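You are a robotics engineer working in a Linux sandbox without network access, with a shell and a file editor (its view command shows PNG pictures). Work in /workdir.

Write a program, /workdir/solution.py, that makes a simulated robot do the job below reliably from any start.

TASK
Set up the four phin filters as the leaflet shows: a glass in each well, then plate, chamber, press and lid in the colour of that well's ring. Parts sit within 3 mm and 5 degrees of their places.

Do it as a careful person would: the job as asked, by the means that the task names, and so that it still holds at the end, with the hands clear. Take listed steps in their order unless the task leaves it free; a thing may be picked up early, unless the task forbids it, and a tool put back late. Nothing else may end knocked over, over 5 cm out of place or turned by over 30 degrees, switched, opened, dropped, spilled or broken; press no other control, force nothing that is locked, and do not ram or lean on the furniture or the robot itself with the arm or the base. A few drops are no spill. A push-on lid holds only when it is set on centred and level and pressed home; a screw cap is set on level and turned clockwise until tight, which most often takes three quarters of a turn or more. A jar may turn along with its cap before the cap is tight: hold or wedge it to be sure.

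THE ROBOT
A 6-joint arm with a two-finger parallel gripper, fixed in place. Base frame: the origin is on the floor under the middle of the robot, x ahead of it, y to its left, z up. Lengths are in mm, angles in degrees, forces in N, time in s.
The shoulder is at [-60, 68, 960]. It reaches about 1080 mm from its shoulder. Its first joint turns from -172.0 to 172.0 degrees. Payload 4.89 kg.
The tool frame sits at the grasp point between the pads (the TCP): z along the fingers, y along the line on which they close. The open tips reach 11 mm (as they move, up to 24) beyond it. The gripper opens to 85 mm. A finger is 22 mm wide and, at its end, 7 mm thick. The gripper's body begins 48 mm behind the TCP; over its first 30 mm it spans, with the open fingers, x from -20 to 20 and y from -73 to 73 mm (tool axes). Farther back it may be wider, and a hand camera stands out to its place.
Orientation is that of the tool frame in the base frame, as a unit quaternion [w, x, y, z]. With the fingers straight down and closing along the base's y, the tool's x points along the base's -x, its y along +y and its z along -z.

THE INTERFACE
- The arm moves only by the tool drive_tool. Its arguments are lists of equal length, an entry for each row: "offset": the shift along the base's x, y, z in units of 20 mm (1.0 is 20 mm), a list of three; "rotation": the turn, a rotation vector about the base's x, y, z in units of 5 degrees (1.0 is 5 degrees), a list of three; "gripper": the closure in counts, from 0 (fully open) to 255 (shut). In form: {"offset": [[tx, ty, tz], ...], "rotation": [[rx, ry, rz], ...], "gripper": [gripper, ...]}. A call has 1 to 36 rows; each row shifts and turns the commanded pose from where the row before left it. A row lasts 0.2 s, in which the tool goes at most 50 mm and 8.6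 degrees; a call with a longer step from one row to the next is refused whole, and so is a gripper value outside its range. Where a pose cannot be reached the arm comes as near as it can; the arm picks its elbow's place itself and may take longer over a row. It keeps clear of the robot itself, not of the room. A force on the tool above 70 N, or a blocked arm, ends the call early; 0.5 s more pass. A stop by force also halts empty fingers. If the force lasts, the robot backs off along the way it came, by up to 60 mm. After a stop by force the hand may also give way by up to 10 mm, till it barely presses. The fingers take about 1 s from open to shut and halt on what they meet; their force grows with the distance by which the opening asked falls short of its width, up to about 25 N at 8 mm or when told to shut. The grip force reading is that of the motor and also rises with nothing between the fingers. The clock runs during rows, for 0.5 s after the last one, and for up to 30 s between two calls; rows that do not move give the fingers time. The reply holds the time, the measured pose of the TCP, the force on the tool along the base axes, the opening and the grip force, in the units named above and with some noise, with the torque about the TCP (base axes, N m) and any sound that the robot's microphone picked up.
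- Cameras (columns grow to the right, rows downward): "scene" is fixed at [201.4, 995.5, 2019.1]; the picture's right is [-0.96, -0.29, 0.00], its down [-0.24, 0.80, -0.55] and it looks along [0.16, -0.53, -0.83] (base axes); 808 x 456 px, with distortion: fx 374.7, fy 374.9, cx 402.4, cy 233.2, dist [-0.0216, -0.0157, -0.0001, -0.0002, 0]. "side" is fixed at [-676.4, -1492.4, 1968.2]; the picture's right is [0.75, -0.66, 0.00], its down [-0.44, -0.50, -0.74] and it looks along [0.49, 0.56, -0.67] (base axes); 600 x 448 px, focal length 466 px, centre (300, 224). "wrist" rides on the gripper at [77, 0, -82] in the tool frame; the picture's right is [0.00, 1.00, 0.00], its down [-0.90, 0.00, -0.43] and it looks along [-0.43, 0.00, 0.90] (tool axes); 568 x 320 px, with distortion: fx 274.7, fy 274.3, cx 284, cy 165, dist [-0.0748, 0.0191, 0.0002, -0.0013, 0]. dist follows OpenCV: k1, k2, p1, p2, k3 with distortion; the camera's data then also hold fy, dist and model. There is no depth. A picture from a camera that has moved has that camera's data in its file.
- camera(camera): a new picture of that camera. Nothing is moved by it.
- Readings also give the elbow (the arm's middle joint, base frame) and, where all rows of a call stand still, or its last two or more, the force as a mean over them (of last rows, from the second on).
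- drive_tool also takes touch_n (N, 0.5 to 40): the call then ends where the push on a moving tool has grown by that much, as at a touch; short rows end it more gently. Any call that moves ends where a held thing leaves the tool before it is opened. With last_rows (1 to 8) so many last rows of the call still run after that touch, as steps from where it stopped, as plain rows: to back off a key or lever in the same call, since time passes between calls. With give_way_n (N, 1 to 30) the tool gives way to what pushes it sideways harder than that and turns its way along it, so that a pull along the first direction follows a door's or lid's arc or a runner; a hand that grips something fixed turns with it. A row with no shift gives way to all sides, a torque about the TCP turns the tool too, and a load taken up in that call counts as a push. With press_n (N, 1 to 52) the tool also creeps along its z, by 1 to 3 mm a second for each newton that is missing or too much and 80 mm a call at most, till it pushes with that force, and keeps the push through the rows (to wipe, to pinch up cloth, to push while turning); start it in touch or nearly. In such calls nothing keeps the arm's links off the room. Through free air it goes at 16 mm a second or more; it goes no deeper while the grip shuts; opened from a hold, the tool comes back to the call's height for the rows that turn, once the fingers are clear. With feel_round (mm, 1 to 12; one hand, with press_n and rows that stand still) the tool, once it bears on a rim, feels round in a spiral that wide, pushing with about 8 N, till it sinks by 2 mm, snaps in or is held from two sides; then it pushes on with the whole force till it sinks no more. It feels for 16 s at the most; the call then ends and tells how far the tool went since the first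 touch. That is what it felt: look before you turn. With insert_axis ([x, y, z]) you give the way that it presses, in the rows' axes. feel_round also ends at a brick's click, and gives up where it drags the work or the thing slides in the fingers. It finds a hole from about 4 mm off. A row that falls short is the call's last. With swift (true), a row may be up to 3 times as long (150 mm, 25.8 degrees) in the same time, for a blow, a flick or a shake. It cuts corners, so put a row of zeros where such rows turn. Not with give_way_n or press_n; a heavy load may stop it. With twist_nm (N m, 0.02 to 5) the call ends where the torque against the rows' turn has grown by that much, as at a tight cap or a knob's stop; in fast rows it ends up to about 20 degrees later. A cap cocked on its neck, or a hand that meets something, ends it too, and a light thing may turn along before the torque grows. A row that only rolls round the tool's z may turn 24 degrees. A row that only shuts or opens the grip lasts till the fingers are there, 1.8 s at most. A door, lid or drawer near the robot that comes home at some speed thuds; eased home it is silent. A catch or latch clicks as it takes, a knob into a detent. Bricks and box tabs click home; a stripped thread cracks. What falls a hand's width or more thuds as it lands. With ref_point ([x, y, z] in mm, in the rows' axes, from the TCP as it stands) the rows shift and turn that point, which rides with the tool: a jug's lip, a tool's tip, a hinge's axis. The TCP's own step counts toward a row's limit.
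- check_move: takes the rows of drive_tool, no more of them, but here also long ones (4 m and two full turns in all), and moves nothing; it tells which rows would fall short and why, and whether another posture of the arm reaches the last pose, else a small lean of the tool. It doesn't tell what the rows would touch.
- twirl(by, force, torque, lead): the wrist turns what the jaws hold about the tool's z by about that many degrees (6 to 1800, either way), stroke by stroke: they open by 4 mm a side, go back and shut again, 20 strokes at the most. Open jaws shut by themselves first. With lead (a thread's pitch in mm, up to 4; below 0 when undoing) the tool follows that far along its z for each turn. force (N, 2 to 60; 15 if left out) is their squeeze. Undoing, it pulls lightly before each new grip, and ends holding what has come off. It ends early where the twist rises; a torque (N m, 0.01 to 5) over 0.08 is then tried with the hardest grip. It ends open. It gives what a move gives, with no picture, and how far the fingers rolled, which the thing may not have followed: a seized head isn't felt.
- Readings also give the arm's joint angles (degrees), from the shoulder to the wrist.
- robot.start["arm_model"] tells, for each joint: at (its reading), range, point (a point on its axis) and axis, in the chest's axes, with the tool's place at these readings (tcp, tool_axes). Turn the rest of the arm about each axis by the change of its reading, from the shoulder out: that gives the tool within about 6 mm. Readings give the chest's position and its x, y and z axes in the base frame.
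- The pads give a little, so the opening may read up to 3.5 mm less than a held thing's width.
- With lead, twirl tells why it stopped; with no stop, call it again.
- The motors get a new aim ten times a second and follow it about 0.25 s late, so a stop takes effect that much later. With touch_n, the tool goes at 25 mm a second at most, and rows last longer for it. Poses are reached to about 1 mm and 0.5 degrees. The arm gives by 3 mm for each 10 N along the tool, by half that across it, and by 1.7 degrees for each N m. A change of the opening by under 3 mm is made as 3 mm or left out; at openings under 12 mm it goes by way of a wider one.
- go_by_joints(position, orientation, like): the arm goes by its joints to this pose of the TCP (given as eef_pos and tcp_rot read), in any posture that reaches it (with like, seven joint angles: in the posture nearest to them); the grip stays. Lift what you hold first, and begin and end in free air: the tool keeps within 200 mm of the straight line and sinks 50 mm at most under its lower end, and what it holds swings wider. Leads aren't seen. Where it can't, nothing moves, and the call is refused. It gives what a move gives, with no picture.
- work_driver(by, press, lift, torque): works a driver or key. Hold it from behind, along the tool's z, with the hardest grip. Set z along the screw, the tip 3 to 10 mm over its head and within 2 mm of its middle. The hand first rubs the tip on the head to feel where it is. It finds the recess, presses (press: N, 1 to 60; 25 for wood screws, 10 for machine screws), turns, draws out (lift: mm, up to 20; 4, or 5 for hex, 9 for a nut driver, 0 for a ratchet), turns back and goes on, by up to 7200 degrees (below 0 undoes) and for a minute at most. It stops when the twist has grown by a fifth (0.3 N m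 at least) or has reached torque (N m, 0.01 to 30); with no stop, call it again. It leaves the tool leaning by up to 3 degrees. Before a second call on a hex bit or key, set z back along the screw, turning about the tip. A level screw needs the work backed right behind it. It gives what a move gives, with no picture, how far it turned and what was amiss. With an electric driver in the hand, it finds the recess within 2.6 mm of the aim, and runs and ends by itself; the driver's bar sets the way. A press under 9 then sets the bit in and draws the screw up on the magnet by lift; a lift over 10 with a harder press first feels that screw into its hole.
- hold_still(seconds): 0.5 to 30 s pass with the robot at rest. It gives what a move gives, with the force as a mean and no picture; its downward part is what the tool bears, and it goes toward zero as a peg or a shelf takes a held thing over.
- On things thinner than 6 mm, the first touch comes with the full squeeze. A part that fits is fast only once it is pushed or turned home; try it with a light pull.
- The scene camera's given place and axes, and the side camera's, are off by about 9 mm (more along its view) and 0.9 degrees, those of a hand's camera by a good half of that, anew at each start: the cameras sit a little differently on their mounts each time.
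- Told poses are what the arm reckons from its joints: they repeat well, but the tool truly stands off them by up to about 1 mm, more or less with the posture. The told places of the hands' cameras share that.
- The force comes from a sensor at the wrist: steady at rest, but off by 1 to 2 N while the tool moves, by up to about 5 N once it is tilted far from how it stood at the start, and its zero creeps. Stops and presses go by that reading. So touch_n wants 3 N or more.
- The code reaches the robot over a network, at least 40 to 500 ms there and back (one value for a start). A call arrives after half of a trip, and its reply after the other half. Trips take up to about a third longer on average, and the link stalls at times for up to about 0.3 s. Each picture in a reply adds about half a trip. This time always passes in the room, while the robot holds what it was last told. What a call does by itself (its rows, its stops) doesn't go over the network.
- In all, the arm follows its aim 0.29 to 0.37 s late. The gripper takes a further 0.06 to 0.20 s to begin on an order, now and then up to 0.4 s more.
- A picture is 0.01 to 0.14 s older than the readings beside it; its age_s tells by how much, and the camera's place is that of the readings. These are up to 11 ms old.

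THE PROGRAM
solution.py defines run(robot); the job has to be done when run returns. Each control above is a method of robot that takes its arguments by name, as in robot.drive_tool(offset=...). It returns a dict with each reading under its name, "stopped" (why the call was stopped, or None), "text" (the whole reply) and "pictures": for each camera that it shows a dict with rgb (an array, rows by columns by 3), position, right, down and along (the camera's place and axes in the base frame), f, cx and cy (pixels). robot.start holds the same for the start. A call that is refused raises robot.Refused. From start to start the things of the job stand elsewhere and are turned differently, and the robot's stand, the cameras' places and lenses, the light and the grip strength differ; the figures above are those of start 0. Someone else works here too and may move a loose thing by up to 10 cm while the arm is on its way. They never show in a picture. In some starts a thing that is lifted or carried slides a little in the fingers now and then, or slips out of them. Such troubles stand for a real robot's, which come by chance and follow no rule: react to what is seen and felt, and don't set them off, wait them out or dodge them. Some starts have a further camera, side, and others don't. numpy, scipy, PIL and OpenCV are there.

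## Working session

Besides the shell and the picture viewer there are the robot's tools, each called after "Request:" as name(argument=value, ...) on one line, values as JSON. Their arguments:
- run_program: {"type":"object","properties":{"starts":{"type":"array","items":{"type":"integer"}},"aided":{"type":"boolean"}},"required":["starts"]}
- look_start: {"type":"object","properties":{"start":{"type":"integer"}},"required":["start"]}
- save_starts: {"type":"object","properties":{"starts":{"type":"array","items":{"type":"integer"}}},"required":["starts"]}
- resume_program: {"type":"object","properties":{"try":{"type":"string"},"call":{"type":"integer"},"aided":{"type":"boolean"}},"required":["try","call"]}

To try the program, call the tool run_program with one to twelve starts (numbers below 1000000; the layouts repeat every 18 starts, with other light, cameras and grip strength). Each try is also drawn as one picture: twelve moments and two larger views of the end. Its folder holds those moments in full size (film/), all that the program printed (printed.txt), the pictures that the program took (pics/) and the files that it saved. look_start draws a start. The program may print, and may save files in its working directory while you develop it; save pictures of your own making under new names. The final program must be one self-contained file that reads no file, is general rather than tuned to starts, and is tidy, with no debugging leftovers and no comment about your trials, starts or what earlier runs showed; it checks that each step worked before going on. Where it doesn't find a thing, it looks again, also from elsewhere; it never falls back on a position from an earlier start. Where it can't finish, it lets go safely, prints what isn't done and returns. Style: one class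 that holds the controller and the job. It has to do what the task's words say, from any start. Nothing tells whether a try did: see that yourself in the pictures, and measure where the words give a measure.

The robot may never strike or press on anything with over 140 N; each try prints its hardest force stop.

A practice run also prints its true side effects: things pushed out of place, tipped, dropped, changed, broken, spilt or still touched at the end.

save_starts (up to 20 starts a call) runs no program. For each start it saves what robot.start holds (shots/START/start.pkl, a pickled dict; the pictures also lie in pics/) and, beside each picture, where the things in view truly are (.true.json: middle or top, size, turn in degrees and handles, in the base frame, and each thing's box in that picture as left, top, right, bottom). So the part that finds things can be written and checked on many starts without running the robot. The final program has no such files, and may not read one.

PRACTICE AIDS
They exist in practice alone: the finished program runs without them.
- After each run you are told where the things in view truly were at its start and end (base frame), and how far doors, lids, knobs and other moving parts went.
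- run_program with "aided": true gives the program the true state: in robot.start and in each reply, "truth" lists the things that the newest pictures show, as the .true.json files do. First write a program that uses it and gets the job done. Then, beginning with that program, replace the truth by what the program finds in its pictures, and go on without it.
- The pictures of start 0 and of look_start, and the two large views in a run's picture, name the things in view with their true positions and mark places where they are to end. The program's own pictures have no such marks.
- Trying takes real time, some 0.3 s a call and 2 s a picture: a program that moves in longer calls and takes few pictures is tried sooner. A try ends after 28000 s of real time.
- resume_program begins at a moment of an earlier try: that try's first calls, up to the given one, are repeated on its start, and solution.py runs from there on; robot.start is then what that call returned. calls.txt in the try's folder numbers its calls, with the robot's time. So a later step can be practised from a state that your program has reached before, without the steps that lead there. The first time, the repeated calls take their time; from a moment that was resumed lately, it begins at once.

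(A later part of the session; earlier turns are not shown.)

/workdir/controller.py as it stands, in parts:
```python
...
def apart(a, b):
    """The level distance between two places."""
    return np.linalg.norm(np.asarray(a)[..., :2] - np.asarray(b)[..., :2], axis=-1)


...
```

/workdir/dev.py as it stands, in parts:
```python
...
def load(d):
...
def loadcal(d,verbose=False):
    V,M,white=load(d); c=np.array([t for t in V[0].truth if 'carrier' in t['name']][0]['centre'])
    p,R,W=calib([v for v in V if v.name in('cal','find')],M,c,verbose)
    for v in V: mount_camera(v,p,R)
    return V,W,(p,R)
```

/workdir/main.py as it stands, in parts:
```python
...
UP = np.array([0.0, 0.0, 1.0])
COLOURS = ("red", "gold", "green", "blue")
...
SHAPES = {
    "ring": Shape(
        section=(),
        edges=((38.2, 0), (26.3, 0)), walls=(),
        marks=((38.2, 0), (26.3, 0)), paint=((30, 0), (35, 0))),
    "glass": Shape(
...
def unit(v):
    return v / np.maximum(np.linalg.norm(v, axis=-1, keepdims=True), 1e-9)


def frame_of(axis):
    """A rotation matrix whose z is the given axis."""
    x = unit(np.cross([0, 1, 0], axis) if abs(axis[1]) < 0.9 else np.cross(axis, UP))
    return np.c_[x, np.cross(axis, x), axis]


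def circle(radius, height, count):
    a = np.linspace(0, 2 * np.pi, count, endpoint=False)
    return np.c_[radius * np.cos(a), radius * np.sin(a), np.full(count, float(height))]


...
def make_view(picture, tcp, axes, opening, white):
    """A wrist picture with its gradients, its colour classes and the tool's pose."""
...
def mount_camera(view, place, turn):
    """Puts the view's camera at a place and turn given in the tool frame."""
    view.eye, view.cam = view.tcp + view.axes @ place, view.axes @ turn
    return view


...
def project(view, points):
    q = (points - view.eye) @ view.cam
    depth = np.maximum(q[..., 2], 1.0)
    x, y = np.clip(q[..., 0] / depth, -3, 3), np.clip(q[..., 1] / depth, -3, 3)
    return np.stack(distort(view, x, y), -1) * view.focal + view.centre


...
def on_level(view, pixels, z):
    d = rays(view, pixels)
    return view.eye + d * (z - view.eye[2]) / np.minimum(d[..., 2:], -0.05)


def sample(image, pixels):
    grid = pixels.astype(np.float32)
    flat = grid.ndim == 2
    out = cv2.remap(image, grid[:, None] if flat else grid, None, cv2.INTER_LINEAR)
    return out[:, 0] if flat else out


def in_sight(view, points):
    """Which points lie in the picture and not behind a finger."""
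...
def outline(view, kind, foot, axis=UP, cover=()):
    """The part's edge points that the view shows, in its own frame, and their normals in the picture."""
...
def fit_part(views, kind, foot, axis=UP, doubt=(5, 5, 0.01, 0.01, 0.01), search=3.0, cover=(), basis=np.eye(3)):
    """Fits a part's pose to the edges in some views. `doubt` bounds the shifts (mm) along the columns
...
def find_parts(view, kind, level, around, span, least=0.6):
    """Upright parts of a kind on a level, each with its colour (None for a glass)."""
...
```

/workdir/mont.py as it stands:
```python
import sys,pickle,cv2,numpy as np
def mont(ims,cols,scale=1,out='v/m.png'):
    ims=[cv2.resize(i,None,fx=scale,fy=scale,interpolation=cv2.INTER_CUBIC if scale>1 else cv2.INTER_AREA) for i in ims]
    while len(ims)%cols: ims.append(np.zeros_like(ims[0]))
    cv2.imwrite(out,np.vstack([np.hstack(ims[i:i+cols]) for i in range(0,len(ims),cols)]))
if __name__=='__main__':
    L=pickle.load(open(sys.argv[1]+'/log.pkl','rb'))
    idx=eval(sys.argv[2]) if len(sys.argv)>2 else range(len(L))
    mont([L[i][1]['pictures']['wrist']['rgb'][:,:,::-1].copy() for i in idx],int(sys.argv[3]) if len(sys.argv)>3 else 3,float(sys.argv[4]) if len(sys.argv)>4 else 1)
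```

```bash
cd /workdir && grep -v scan runs/008_start0/log.txt
```

```text
cal True [ 70.1   3.3 -78.6] {'red': array([474.1, 452.8, 755.9]), 'gold': array([455.5, 555.3, 755.9]), 'green': array([558. , 573.9, 755.9]), 'blue': array([576.6, 471.4, 755.9])}
  79.3 p12 at None glass d [-0.2  0.1  0.5] lean 0.0 sc 0.81 sh 1.00 0
  89.8 p13 layer red ring d [ 0.1 -0.1 -0.5] lean 0.5 sc 0.99 sh 1.00 1.0
  89.8 p13 held None glass [ 0.1 -0.1 69.6] tilt [-0.1  0. ] sc 0.79 w 56.1
  94.0 p14 held None glass [ 0.1 -0.  69.5] tilt [-0. -0.] sc 0.81 w 56.1
  98.2 p14 seat red miss 0.1 F [-0.1, 0.1, 0.8] w 56.1
 106.7 p15 layer red glass d [-0.  -0.4 -0.3] lean 0.2 sc 0.92 sh 1.00 0.24
 106.7 p15 == install red 0 True
 119.9 p17 at None glass d [-0.5 -0.1  0.4] lean 0.0 sc 0.78 sh 1.00 0
 130.8 p18 layer gold ring d [0.4 0.1 0.3] lean 0.5 sc 0.97 sh 1.00 1.0
 130.8 p18 held None glass [ 0.8 -0.8 69.5] tilt [0.3 0.5] sc 0.76 w 56.1
 135.2 p19 held None glass [ 0.7 -0.6 69.5] tilt [0.4 0.5] sc 0.78 w 56.1
 139.4 p19 seat gold miss -0.3 F [-0.2, 1.0, -0.3] w 56.1
 148.0 p20 layer gold glass d [ 0.6  0.4 -0.5] lean 0.7 sc 0.89 sh 1.00 0.49
 148.0 p20 == install gold 0 True
 162.5 p22 at None glass d [-0.4 -0.   0.3] lean 0.0 sc 0.75 sh 1.00 0
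 173.6 p23 layer green ring d [-0.  -0.3 -0.2] lean 0.3 sc 0.99 sh 1.00 1.0
 173.6 p23 held None glass [ 0.5  0.  68.6] tilt [-0.  -0.2] sc 0.77 w 55.2
 178.0 p24 held None glass [ 0.7  0.  68.5] tilt [-0.2 -0.1] sc 0.80 w 55.2
 182.1 p24 seat green miss -0.0 F [0.2, 0.0, 0.1] w 55.2
 190.6 p25 layer green glass d [-0.3 -0.2 -0.3] lean 0.3 sc 0.92 sh 1.00 0.95
 190.6 p25 == install green 0 True
 204.2 p27 at None glass d [-0.   0.3  0.1] lean 0.0 sc 0.86 sh 1.00 0
 213.9 p28 layer blue ring d [-0.1 -0.5  0.2] lean 0.6 sc 0.99 sh 1.00 1.0
 213.9 p28 held None glass [ 0.1 -0.  70.6] tilt [ 0.2 -0.1] sc 0.76 w 56.4
 218.7 p29 held None glass [ 0.3 -0.1 70.5] tilt [ 0.1 -0. ] sc 0.80 w 56.4
 222.8 p29 seat blue miss -0.3 F [0.1, 0.0, -0.2] w 56.4
 230.7 p30 layer blue glass d [-0.1 -0.8 -0.3] lean 0.2 sc 0.91 sh 1.00 0.31
 230.7 p30 == install blue 0 True
 246.2 p32 at red plate d [-0.4  0.3  0.9] lean 0.0 sc 0.77 sh 0.96 0
 256.8 p33 layer red glass d [-0.3  0.8 -0.4] lean 0.7 sc 0.92 sh 1.00 0.69
 256.8 p33 held red plate [-10.1   0.   31.8] tilt [23.8 -0.4] sc 0.69 w 55.5
 260.2 p34 held red plate [-9.8  0.  31.5] tilt [23.6 -0.6] sc 0.73 w 55.5
 264.0 p34 seat red miss 1.0 F [0.2, 0.3, 0.0] w 55.5
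 271.5 p35 layer red plate d [ 0.4  0.1 -0.8] lean 0.4 sc 0.86 sh 1.00 1.0
 271.5 p35 == install red 1 True
 287.2 p37 at gold plate d [-0.1 -0.2  0.6] lean 0.0 sc 0.64 sh 0.93 0
 296.1 p38 layer gold glass d [ 1.1  0.4 -0.5] lean 1.1 sc 0.85 sh 1.00 0.72
 296.1 p38 held gold plate [ 2.3 -0.  30.3] tilt [-4.8  0.2] sc 0.71 w 55.5
 299.7 p39 held gold plate [ 2.4  0.1 29.9] tilt [-4.9 -0.1] sc 0.66 w 55.5
 303.5 p39 seat gold miss 0.6 F [0.4, -0.2, -0.2] w 55.5
 310.9 p40 layer gold plate d [ 0.3 -0.1  0.7] lean 0.4 sc 0.83 sh 1.00 1.0
 310.9 p40 == install gold 1 True
 323.9 p42 at green plate d [-0.3 -0.4  0.7] lean 0.0 sc 0.71 sh 0.95 0
 333.5 p43 layer green glass d [ 0.4  0.8 -0.8] lean 1.0 sc 0.93 sh 1.00 0.98
 333.5 p43 held green plate [ 4.1 -0.1 31.2] tilt [-9.3  0.2] sc 0.64 w 55.5
 337.5 p44 held green plate [ 4.2 -0.2 31.3] tilt [-9.5  0.2] sc 0.64 w 55.5
 341.7 p44 seat green miss -0.2 F [0.6, 0.2, 0.8] w 55.5
 349.2 p45 layer green plate d [ 0.3  0.4 -1.1] lean 0.5 sc 0.83 sh 1.00 1.0
 349.2 p45 == install green 1 True
 361.8 p47 at blue plate d [-0.2 -0.1  0.6] lean 0.0 sc 0.70 sh 0.94 0
 371.0 p48 layer blue glass d [ 0.  -1.  -0.3] lean 0.2 sc 0.90 sh 1.00 0.3
 371.0 p48 held blue plate [-0.4 -0.2 30.9] tilt [0.3 0.1] sc 0.69 w 56.1
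 374.6 p49 held blue plate [-0.1 -0.2 30.6] tilt [ 0.2 -0.1] sc 0.71 w 56.1
 378.2 p49 seat blue miss 0.2 F [0.3, 0.8, 0.4] w 56.1
 386.1 p50 layer blue plate d [-0.5 -0.7  0.8] lean 0.3 sc 0.84 sh 1.00 1.0
 386.1 p50 == install blue 1 True
 399.3 p52 at red chamber d [-0.3 -0.  -0. ] lean 0.0 sc 0.84 sh 1.00 0
 408.5 p53 layer red plate d [ 0.3 -1.   0.4] lean 0.6 sc 0.78 sh 1.00 1.0
 408.5 p53 held red chamber [ 0.7  0.1 53.3] tilt [ 0.4 -0.2] sc 0.82 w 51.6
 411.7 p54 held red chamber [ 0.6  0.1 53.2] tilt [ 0.4 -0.2] sc 0.82 w 51.6
 415.5 p54 seat red miss 0.3 F [0.1, 0.7, -0.1] w 51.6
 423.4 p55 layer red chamber d [-0.  -0.9  0.5] lean 0.4 sc 0.86 sh 1.00 0.96
 423.4 p55 == install red 2 True
 436.7 p57 at gold chamber d [-0.3 -0.  -0. ] lean 0.0 sc 0.83 sh 1.00 0
 446.5 p58 layer gold plate d [0.3 0.2 0.8] lean 0.3 sc 0.89 sh 1.00 1.0
 446.5 p58 held gold chamber [ 0.4  0.1 52.1] tilt [ 0.2 -0.2] sc 0.89 w 51.6
 450.4 p59 held gold chamber [ 0.3  0.2 52.1] tilt [ 0.3 -0.3] sc 0.89 w 51.6
 454.3 p59 seat gold miss 0.1 F [0.3, 0.4, 0.2] w 51.6
 462.4 p60 layer gold chamber d [0.2 0.2 0.5] lean 0.6 sc 0.90 sh 1.00 0.91
 462.4 p60 == install gold 2 True
 476.2 p62 at green chamber d [-0.5 -0.2  0.7] lean 0.0 sc 0.87 sh 1.00 0
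 486.4 p63 layer green plate d [-0.2  0.1  0.1] lean 1.3 sc 0.86 sh 1.00 1.0
 486.4 p63 held green chamber [-0.1 -0.1 52.3] tilt [ 0.3 -0. ] sc 0.87 w 50.4
 490.3 p64 held green chamber [ 0.2 -0.1 52.2] tilt [ 0.1 -0. ] sc 0.87 w 50.4
 494.2 p64 seat green miss -0.1 F [0.5, 1.2, 0.1] w 50.4
 502.8 p65 layer green chamber d [-0.3  0.1  0.3] lean 1.0 sc 0.91 sh 1.00 0.94
 502.8 p65 == install green 2 True
 517.0 p67 at blue chamber d [ 0.2 -0.   0.2] lean 0.0 sc 0.84 sh 1.00 0
 527.0 p68 layer blue plate d [-0.6 -0.8  0.7] lean 0.5 sc 0.85 sh 1.00 1.0
 527.0 p68 held blue chamber [-0.  -0.1 53.5] tilt [ 0.5 -0. ] sc 0.91 w 50.4
 531.1 p69 held blue chamber [ 0.2 -0.1 53.4] tilt [ 0.4 -0. ] sc 0.85 w 50.4
 535.0 p69 seat blue miss 0.1 F [1.0, 0.9, 0.1] w 50.4
 543.6 p70 layer blue chamber d [-0.2 -0.6  0.4] lean 0.3 sc 0.89 sh 1.00 0.96
 543.6 p70 == install blue 2 True
 557.4 p72 at red press d [-0.1  0.2 -0.1] lean 0.0 sc 0.70 sh 0.96 0
 566.3 p73 layer red chamber d [ 0.1 -0.8  0.5] lean 0.6 sc 0.87 sh 1.00 0.94
 566.3 p73 held red press [ 0.6 -0.2 56. ] tilt [3.7 0.4] sc 0.72 w 12.9
 569.5 p74 held red press [ 0.8 -0.  56.4] tilt [3.1 0. ] sc 0.67 w 12.9
 577.3 p74 seat red miss 2.3 F [0.3, 1.0, -0.2] w 12.9
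 585.0 p75 layer red press d [-0.6  0.5 -0.1] lean 3.4 sc 0.79 sh 1.00 0.83
 585.0 p75 == install red 3 True
 598.2 p77 at gold press d [-0.5 -0.2  0.2] lean 0.0 sc 0.71 sh 0.99 0
 607.0 p78 layer gold chamber d [0.6 0.1 0.1] lean 0.6 sc 0.92 sh 1.00 0.88
 607.0 p78 held gold press [ 4.6  0.2 60.2] tilt [-5.5 -0.3] sc 0.66 w 12.9
 610.3 p79 held gold press [ 4.3  0.3 60.7] tilt [-5.7 -0.5] sc 0.64 w 12.9
 617.3 p79 seat gold miss -1.6 F [0.6, 1.1, 0.2] w 12.9
 625.0 p80 layer gold press d [ 0.2 -1.6  1.9] lean 1.4 sc 0.72 sh 1.00 0.96
 625.0 p80 == install gold 3 True
 640.5 p82 at green press d [ 0.6 -0.2  0.1] lean 0.0 sc 0.75 sh 0.81 0
 650.1 p83 held green press [-20.1  -0.4  52.5] tilt [25.9  0.3] sc 0.72 w 12.9
 682.7 p85 at green press d [-0.   0.4 -0.4] lean 0.0 sc 0.76 sh 0.96 0
 691.5 p86 layer green chamber d [-0.3  0.3  0.2] lean 0.8 sc 0.90 sh 1.00 0.94
 691.5 p86 held green press [-0.7 -0.6 60.7] tilt [-0.6  0.7] sc 0.78 w 12.9
 694.7 p87 held green press [-0.2 -0.7 60.6] tilt [-1.2  0.8] sc 0.64 w 12.9
 701.8 p87 seat green miss -1.8 F [0.3, 1.1, 0.0] w 12.9
 710.2 p88 layer green press d [ 0.5 -1.5  1.6] lean 0.5 sc 0.73 sh 1.00 0.96
 710.2 p88 == install green 3 True
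 723.2 p90 at blue press d [-0.1 -0.2 -0.1] lean 0.0 sc 0.71 sh 0.96 0
 732.5 p91 layer blue chamber d [-0.  -0.9  0. ] lean 0.4 sc 0.87 sh 1.00 0.95
 732.5 p91 held blue press [ 0.7 -0.8 56.5] tilt [3.1 1.2] sc 0.82 w 12.9
 735.8 p92 held blue press [ 1.1 -0.8 54.7] tilt [4.4 1.5] sc 0.72 w 12.9
 743.4 p92 seat blue miss 3.8 F [-0.2, 0.6, -0.1] w 12.9
 749.1 p93 layer blue chamber d [1.1 0.5 0.5] lean 0.2 sc 0.86 sh 1.00 1.0
 749.1 p93 held blue press [-1.5 -0.7 55.3] tilt [7.3 1.7] sc 0.82 w 12.9
 752.4 p94 held blue press [-1.  -0.8 54.3] tilt [7.6 1.8] sc 0.73 w 12.9
 760.1 p94 seat blue miss 3.5 F [0.5, 0.5, -0.1] w 12.9
 765.9 p95 layer blue chamber d [0.9 1.  1.3] lean 0.7 sc 0.72 sh 1.00 1.0
 765.9 p95 held blue press [-3.9 -1.1 55.3] tilt [10.1  2. ] sc 0.75 w 12.9
 772.7 p96 held blue press [-3.3 -0.9 54.8] tilt [10.1  1.8] sc 0.69 w 12.9
 780.4 p96 seat blue miss 3.0 F [0.3, 0.5, 0.6] w 12.9
 786.4 p97 layer blue chamber d [0.2 0.7 0.5] lean 0.4 sc 0.84 sh 1.00 1.0
 786.4 p97 held blue press [-4.6 -1.  52.7] tilt [13.6  2.2] sc 0.74 w 12.9
 789.6 p98 held blue press [-5.  -1.  54.4] tilt [12.4  2.1] sc 0.74 w 12.9
 797.4 p98 seat blue miss 3.1 F [0.9, 0.7, 1.0] w 12.9
 803.4 p99 layer blue chamber d [-1.8 -0.2  0.4] lean 0.3 sc 0.87 sh 1.00 1.0
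 803.4 p99 held blue press [-6.1 -1.  54. ] tilt [13.4  2.2] sc 0.73 w 12.9
 806.8 p100 held blue press [-6.6 -1.  56. ] tilt [12.6  1.8] sc 0.72 w 12.9
 813.6 p100 seat blue miss 0.9 F [0.7, 0.4, 0.4] w 12.9
 821.5 p101 layer blue press d [-1.3  1.8 -1.2] lean 0.5 sc 0.76 sh 1.00 1.0
 821.5 p101 == install blue 3 True
 835.4 p103 at red lid d [-0.2 -0.4  1.4] lean 0.0 sc 0.69 sh 0.79 0
 844.3 p104 layer red chamber d [-0.1 -0.   0.3] lean 0.8 sc 0.86 sh 1.00 0.88
 844.3 p104 held red lid [ 4.6 -0.1 37.8] tilt [-9.5  0.6] sc 0.68 w 13.5
 847.3 p105 held red lid [ 4.1 -0.3 38.4] tilt [-8.9  1. ] sc 0.68 w 13.5
 851.1 p105 seat red miss -0.9 F [0.5, 1.2, 1.0] w 13.5
 859.0 p106 layer red lid d [ 1.   0.4 -1.3] lean 1.2 sc 0.86 sh 1.00 1.0
 859.0 p106 == install red 4 True
 872.0 p108 at gold lid d [-0.   0.1  0.6] lean 0.0 sc 0.76 sh 0.77 0
 881.2 p109 layer gold chamber d [ 0.3 -0.2  0.5] lean 0.4 sc 0.94 sh 1.00 0.94
 881.2 p109 held gold lid [-0.  -0.4 39. ] tilt [1.1 0.4] sc 0.69 w 14.1
 884.6 p110 held gold lid [-0.1 -0.4 38.9] tilt [0.8 0.4] sc 0.67 w 14.1
 888.5 p110 seat gold miss -1.6 F [0.1, 0.4, 0.1] w 14.1
 896.4 p111 layer gold lid d [-0.1 -0.2 -0.2] lean 1.3 sc 0.92 sh 1.00 1.0
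 896.4 p111 == install gold 4 True
 909.3 p113 at green lid d [-0.2  0.4  0.9] lean 0.0 sc 0.67 sh 0.76 0
 918.3 p114 layer green chamber d [-0.3 -0.9  0.2] lean 1.3 sc 0.91 sh 1.00 0.94
 918.3 p114 held green lid [-0.3 -0.3 39.1] tilt [1.6 0.6] sc 0.67 w 14.1
 921.7 p115 held green lid [-0.1 -0.3 38.5] tilt [0.4 0.5] sc 0.67 w 14.1
 925.4 p115 seat green miss -1.6 F [0.7, 1.1, 0.2] w 14.1
 933.5 p116 layer green lid d [-0.8  0.1 -1.2] lean 0.9 sc 0.88 sh 1.00 1.0
 933.5 p116 == install green 4 True
 947.5 p118 at blue lid d [-0.2  0.3  0.6] lean 0.0 sc 0.65 sh 0.75 0
 957.1 p119 layer blue chamber d [-2.2 -0.9  0.2] lean 1.1 sc 0.89 sh 1.00 0.99
 957.1 p119 held blue lid [-0.2 -0.3 38.7] tilt [0.7 0.2] sc 0.68 w 14.1
 960.9 p120 held blue lid [-0.2 -0.3 38.6] tilt [0.4 0.2] sc 0.69 w 14.1
 964.5 p120 seat blue miss -1.4 F [0.1, 1.1, -0.3] w 14.1
 972.4 p121 layer blue lid d [-1.5 -0.4 -1. ] lean 0.9 sc 0.84 sh 1.00 1.0
 972.4 p121 == install blue 4 True
```

View /workdir/runs/008_start0/film.png

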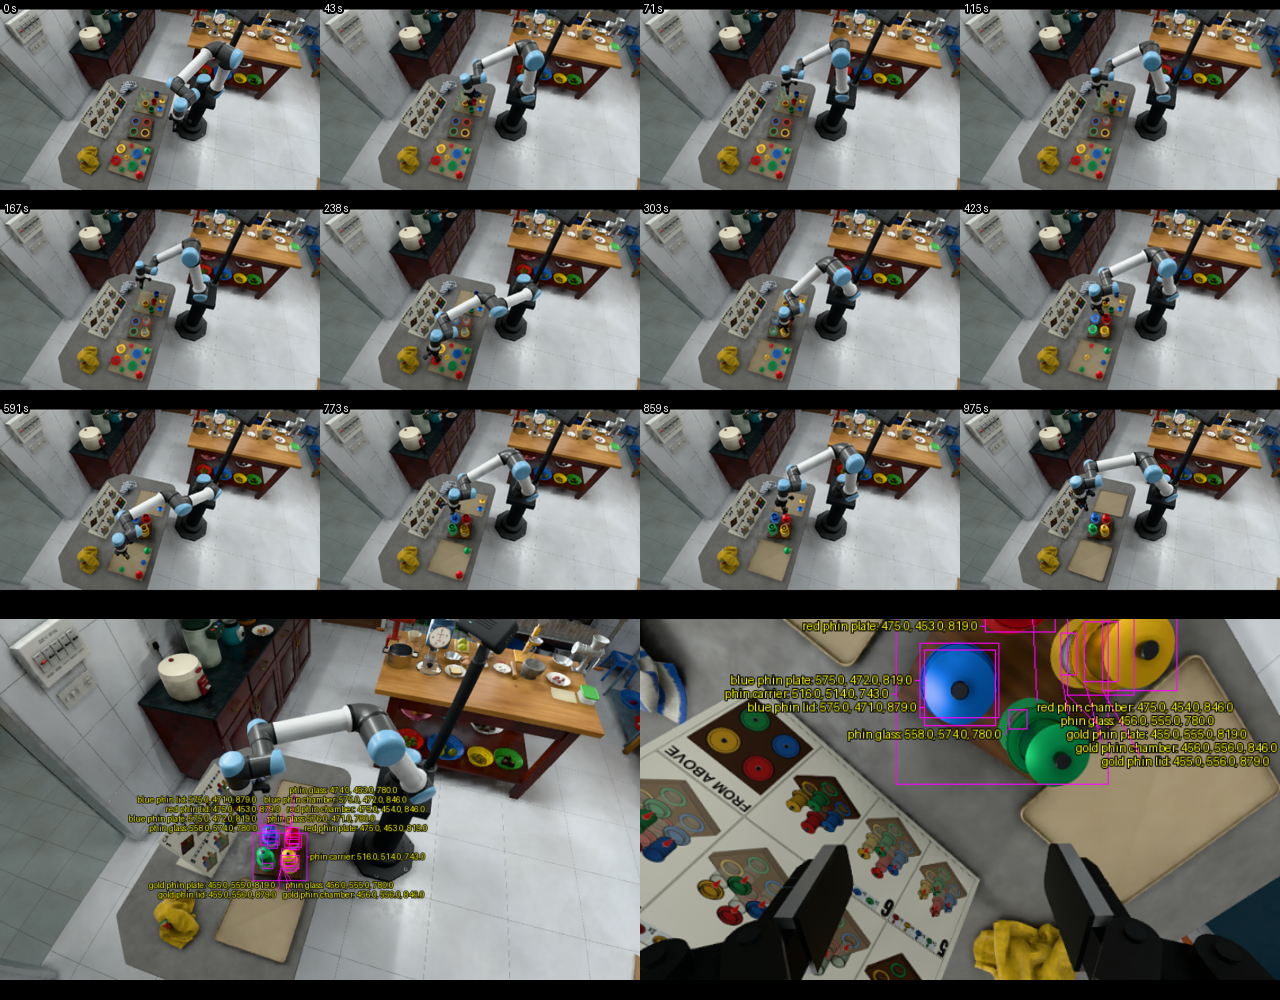

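```bash
cd /workdir && cat > dv.py <<'E'
import pickle,sys,glob,time
import numpy as np, cv2
from main import *
from mont import mont
np.set_printoptions(suppress=True,linewidth=200,precision=2)
_C={}
def raw(run):
    if run not in _C: _C[run]=pickle.load(open(glob.glob(f'runs/{run}*/views.pkl')[0],'rb'))
    return _C[run]
def view(run,i):
    d=raw(run)[i]
    v=make_view(dict(rgb=cv2.imdecode(d['jpg'],1),f=d['focal'][0],fy=d['focal'][1],cx=d['centre'][0]+.5,cy=d['centre'][1]+.5,dist=d['dist']),d['tcp'],d['axes'],d['opening'],d['white'])
    v.d=d; return mount_camera(v,*d['mount'])
def draw(v,fits=(),S=2,crop=None):
    im=cv2.resize(np.clip(v.rgb[...,::-1],0,255).astype(np.uint8),None,fx=S,fy=S,interpolation=cv2.INTER_CUBIC)
    for f in fits:
        l=outline(v,f.kind,f.foot,f.axis)
        if not len(l.points): continue
        for u in project(v,f.foot+l.points@frame_of(f.axis).T): cv2.circle(im,(int(round((u[0]+.5)*S-.5)),int(round((u[1]+.5)*S-.5))),0 if S<3 else 1,(255,0,255),-1)
    return im if crop is None else im[crop[1]*S:crop[3]*S,crop[0]*S:crop[2]*S]
def show(run,idx,cols=3,scale=1):
    ims=[]
    for i in idx:
        im=draw(view(run,i),S=1); cv2.putText(im,str(i),(5,20),0,.7,(255,255,255),2); ims.append(im)
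    mont(ims,cols,scale)
if __name__=='__main__': show(sys.argv[1],eval(sys.argv[2]),int(sys.argv[3]) if len(sys.argv)>3 else 3,float(sys.argv[4]) if len(sys.argv)>4 else 1)
E
cat > t5.py <<'E'
from dv import *
ims=[];b=[]
for i,k,z in [(73,'press',58.8),(86,'press',58.8),(91,'press',58.8),(109,'lid',38.3)]:
    v=view('008',i); f=Record(kind=k,foot=v.tcp+v.axes@[0,0,z],axis=-v.axes[:,2])
    ims.append(draw(v,[f],4,(225,125,335,255))); b.append(draw(v,[],4,(225,125,335,255)))
mont(ims+b,4)
E
python3 t5.py
```

```text
(no output)
```

View /workdir/v/m.png

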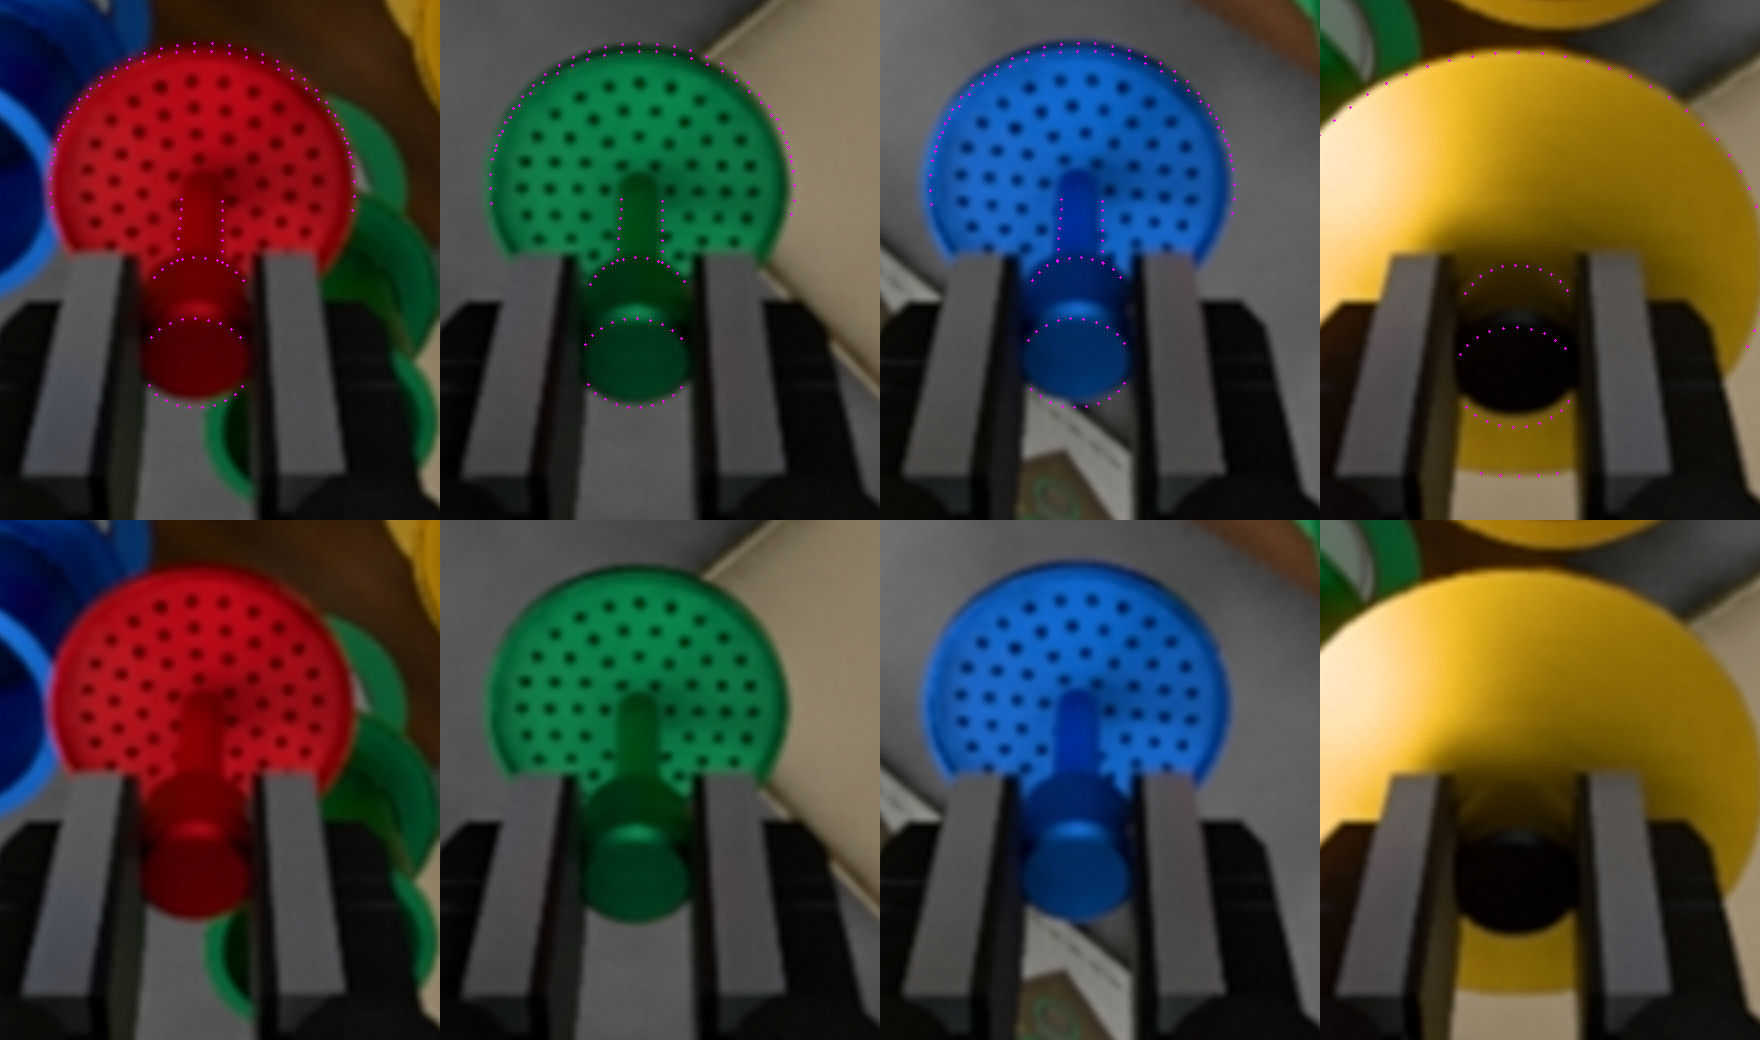

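```bash
cd /workdir && cat > t6.py <<'E'
# (r,z) edge heat maps from many views of parts standing on the tray
from dv import *
import dev, matplotlib
E
python3 t6.py 2>&1 | tail -1; cat > t6.py <<'E'
from dv import *
import dev
items=[]
def gather(V,level,c):
    out=[]
    for k in ('press','lid','plate'):
        found=[]
        for v in V:
            for p in find_parts(v,k,level,on_level(v,v.centre,level),230,least=.68):
                if np.linalg.norm(p.foot-v.eye)<290 and apart(p.foot,c)>150 and p.share>.75 and p.paint[:4].max()>.6: found.append((v,p))
        for col in COLOURS:
            g=[(v,p) for v,p in found if p.colour==col]
            if len(g)<2: continue
            m=np.median([p.foot for v,p in g],0); g=[(v,p) for v,p in g if apart(p.foot,m)<3]
            if len(g)<2: continue
            for v,p in g:
                f=fit_part([v],k,np.r_[m[:2],level],doubt=(3,3,.01,.01,.01),search=2)
                out.append((k,v,f.foot))
    return out
for d in sorted(glob.glob('runs/006_*'))[:6]:
    V,W,_=dev.loadcal(d); items+=gather(V[6:],W[0,2]-22,W.mean(0))
V=[view('008',i) for i in [9,10,31,32,36,37,41,42,46,47,71,72,76,77,81,82,89,90,102,103,107,108,112,113,117,118]]
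items+=gather(V,733.9,np.array([516,514]))
ims=[]
for k,Rm,Zm in (('press',24,46),('lid',32,28),('plate',41,22)):
    rs=np.arange(2,Rm,.25); zs=np.arange(-2,Zm,.25)
    H=np.zeros((2,len(zs),len(rs))); N=np.zeros_like(H); n=0
    for kk,v,foot in items:
        if kk!=k: continue
        n+=1
        a0=np.arctan2(*(v.eye-foot)[1::-1])
        for a in np.linspace(0,2*np.pi,36,endpoint=False):
            e=np.array([np.cos(a+a0),np.sin(a+a0),0]); t=np.cross(UP,e)
            P=foot+rs[None,:,None]*e+zs[:,None,None]*UP
            px=project(v,P); al=unit(project(v,P+.1*t)-px); nx,ny=al[...,1:],-al[...,:1]
            gx,gy=(sample(g,px) for g in v.gradient)
            s=np.maximum(np.linalg.norm(gx*nx+gy*ny,axis=2)-1.5*np.linalg.norm(gx*ny-gy*nx,axis=2),0); s=s/(s+8)
            ok=in_sight(v,P); side=int(np.cos(a)<-0.2)
            H[side]+=s*ok; N[side]+=ok
    H/=np.maximum(N,1); print(k,n)
    A=(H[0]+H[1])/2
    for nm,h in (('near',H[0]),('far',H[1]),('all',A)):
        pk=(h==cv2.dilate(h,np.ones((7,7),np.uint8)))&(h>.17)
        print(' ',nm,[(float(rs[j]),float(zs[i]),round(float(h[i,j]),2)) for i,j in zip(*np.nonzero(pk))])
    for h in (H[0],H[1]):
        im=np.zeros((200,170),np.uint8); im[:len(zs),:len(rs)]=np.clip(h*400,0,255); im=cv2.applyColorMap(cv2.resize(im[::-1],None,fx=3,fy=3,interpolation=0),cv2.COLORMAP_INFERNO)
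        cv2.polylines(im,[np.array([((r-2)*12+1,600-(z+2)*12-2) for r,z in SHAPES[k].section],np.int32)],True,(255,255,255),1); ims.append(im)
mont(ims[::2]+ims[1::2],3)
E
python3 t6.py
```

```text
ModuleNotFoundError: No module named 'matplotlib'
press 60
  near [(2.5, 1.75, 0.47), (5.75, 1.75, 0.26), (9.5, 1.75, 0.19), (14.75, 1.75, 0.2), (21.0, 3.25, 0.78), (2.75, 13.75, 0.18), (2.75, 17.5, 0.18), (23.75, 28.5, 0.18), (6.25, 30.25, 0.41), (5.25, 41.5, 0.57)]
  far [(19.25, 1.75, 0.46), (21.5, 2.0, 0.64), (11.5, 13.5, 0.19), (14.0, 29.75, 0.22), (5.25, 41.75, 0.7)]
  all [(5.5, 1.25, 0.19), (2.5, 1.75, 0.28), (14.75, 1.75, 0.18), (21.0, 2.75, 0.7), (16.0, 21.5, 0.21), (12.5, 27.75, 0.18), (6.5, 30.5, 0.27), (5.25, 41.75, 0.63)]
lid 9
  near [(29.25, 5.75, 0.76), (6.5, 12.0, 0.57), (7.0, 21.75, 0.6), (6.0, 23.5, 0.46)]
  far [(29.0, 6.5, 0.76), (30.75, 12.25, 0.29), (27.75, 17.75, 0.31), (30.75, 17.75, 0.25), (6.75, 22.0, 0.74), (10.5, 24.5, 0.2), (14.25, 24.5, 0.19), (10.75, 26.5, 0.18), (10.25, 27.75, 0.19)]
  all [(29.25, 6.25, 0.76), (6.25, 11.75, 0.32), (14.25, 21.0, 0.17), (7.0, 21.75, 0.67), (6.0, 23.5, 0.58), (21.0, 24.25, 0.22)]
plate 39
  near [(17.5, 0.75, 0.2), (23.0, 0.75, 0.34), (17.25, 3.0, 0.21), (26.25, 6.0, 0.37), (27.5, 8.0, 0.38), (12.5, 8.25, 0.19), (3.5, 9.0, 0.19), (6.75, 9.0, 0.17), (8.25, 9.25, 0.18), (21.75, 9.25, 0.44), (35.75, 9.25, 0.58), (38.25, 9.25, 0.75), (17.0, 9.5, 0.32), (12.75, 10.25, 0.19), (26.25, 15.25, 0.55), (17.0, 16.5, 0.18), (27.75, 18.0, 0.48), (30.5, 21.75, 0.24)]
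  far [(19.0, 1.0, 0.19), (28.75, 1.5, 0.45), (13.25, 7.25, 0.18), (17.25, 8.75, 0.28), (8.0, 9.75, 0.18), (21.75, 9.75, 0.54), (3.0, 10.0, 0.18), (12.25, 10.0, 0.19), (37.5, 10.25, 0.8), (15.75, 16.75, 0.27), (26.25, 16.75, 0.63), (20.25, 17.75, 0.38), (15.5, 18.0, 0.27), (25.5, 18.75, 0.62), (13.5, 19.5, 0.26), (21.0, 21.75, 0.36)]
  all [(33.0, -2.0, 0.32), (19.25, 0.25, 0.2), (25.75, 5.25, 0.42), (3.5, 9.0, 0.18), (8.25, 9.25, 0.17), (17.0, 9.25, 0.3), (22.0, 9.25, 0.49), (38.25, 9.25, 0.77), (12.5, 9.5, 0.18), (28.0, 9.75, 0.41), (26.5, 16.0, 0.58), (17.25, 16.5, 0.22)]
```

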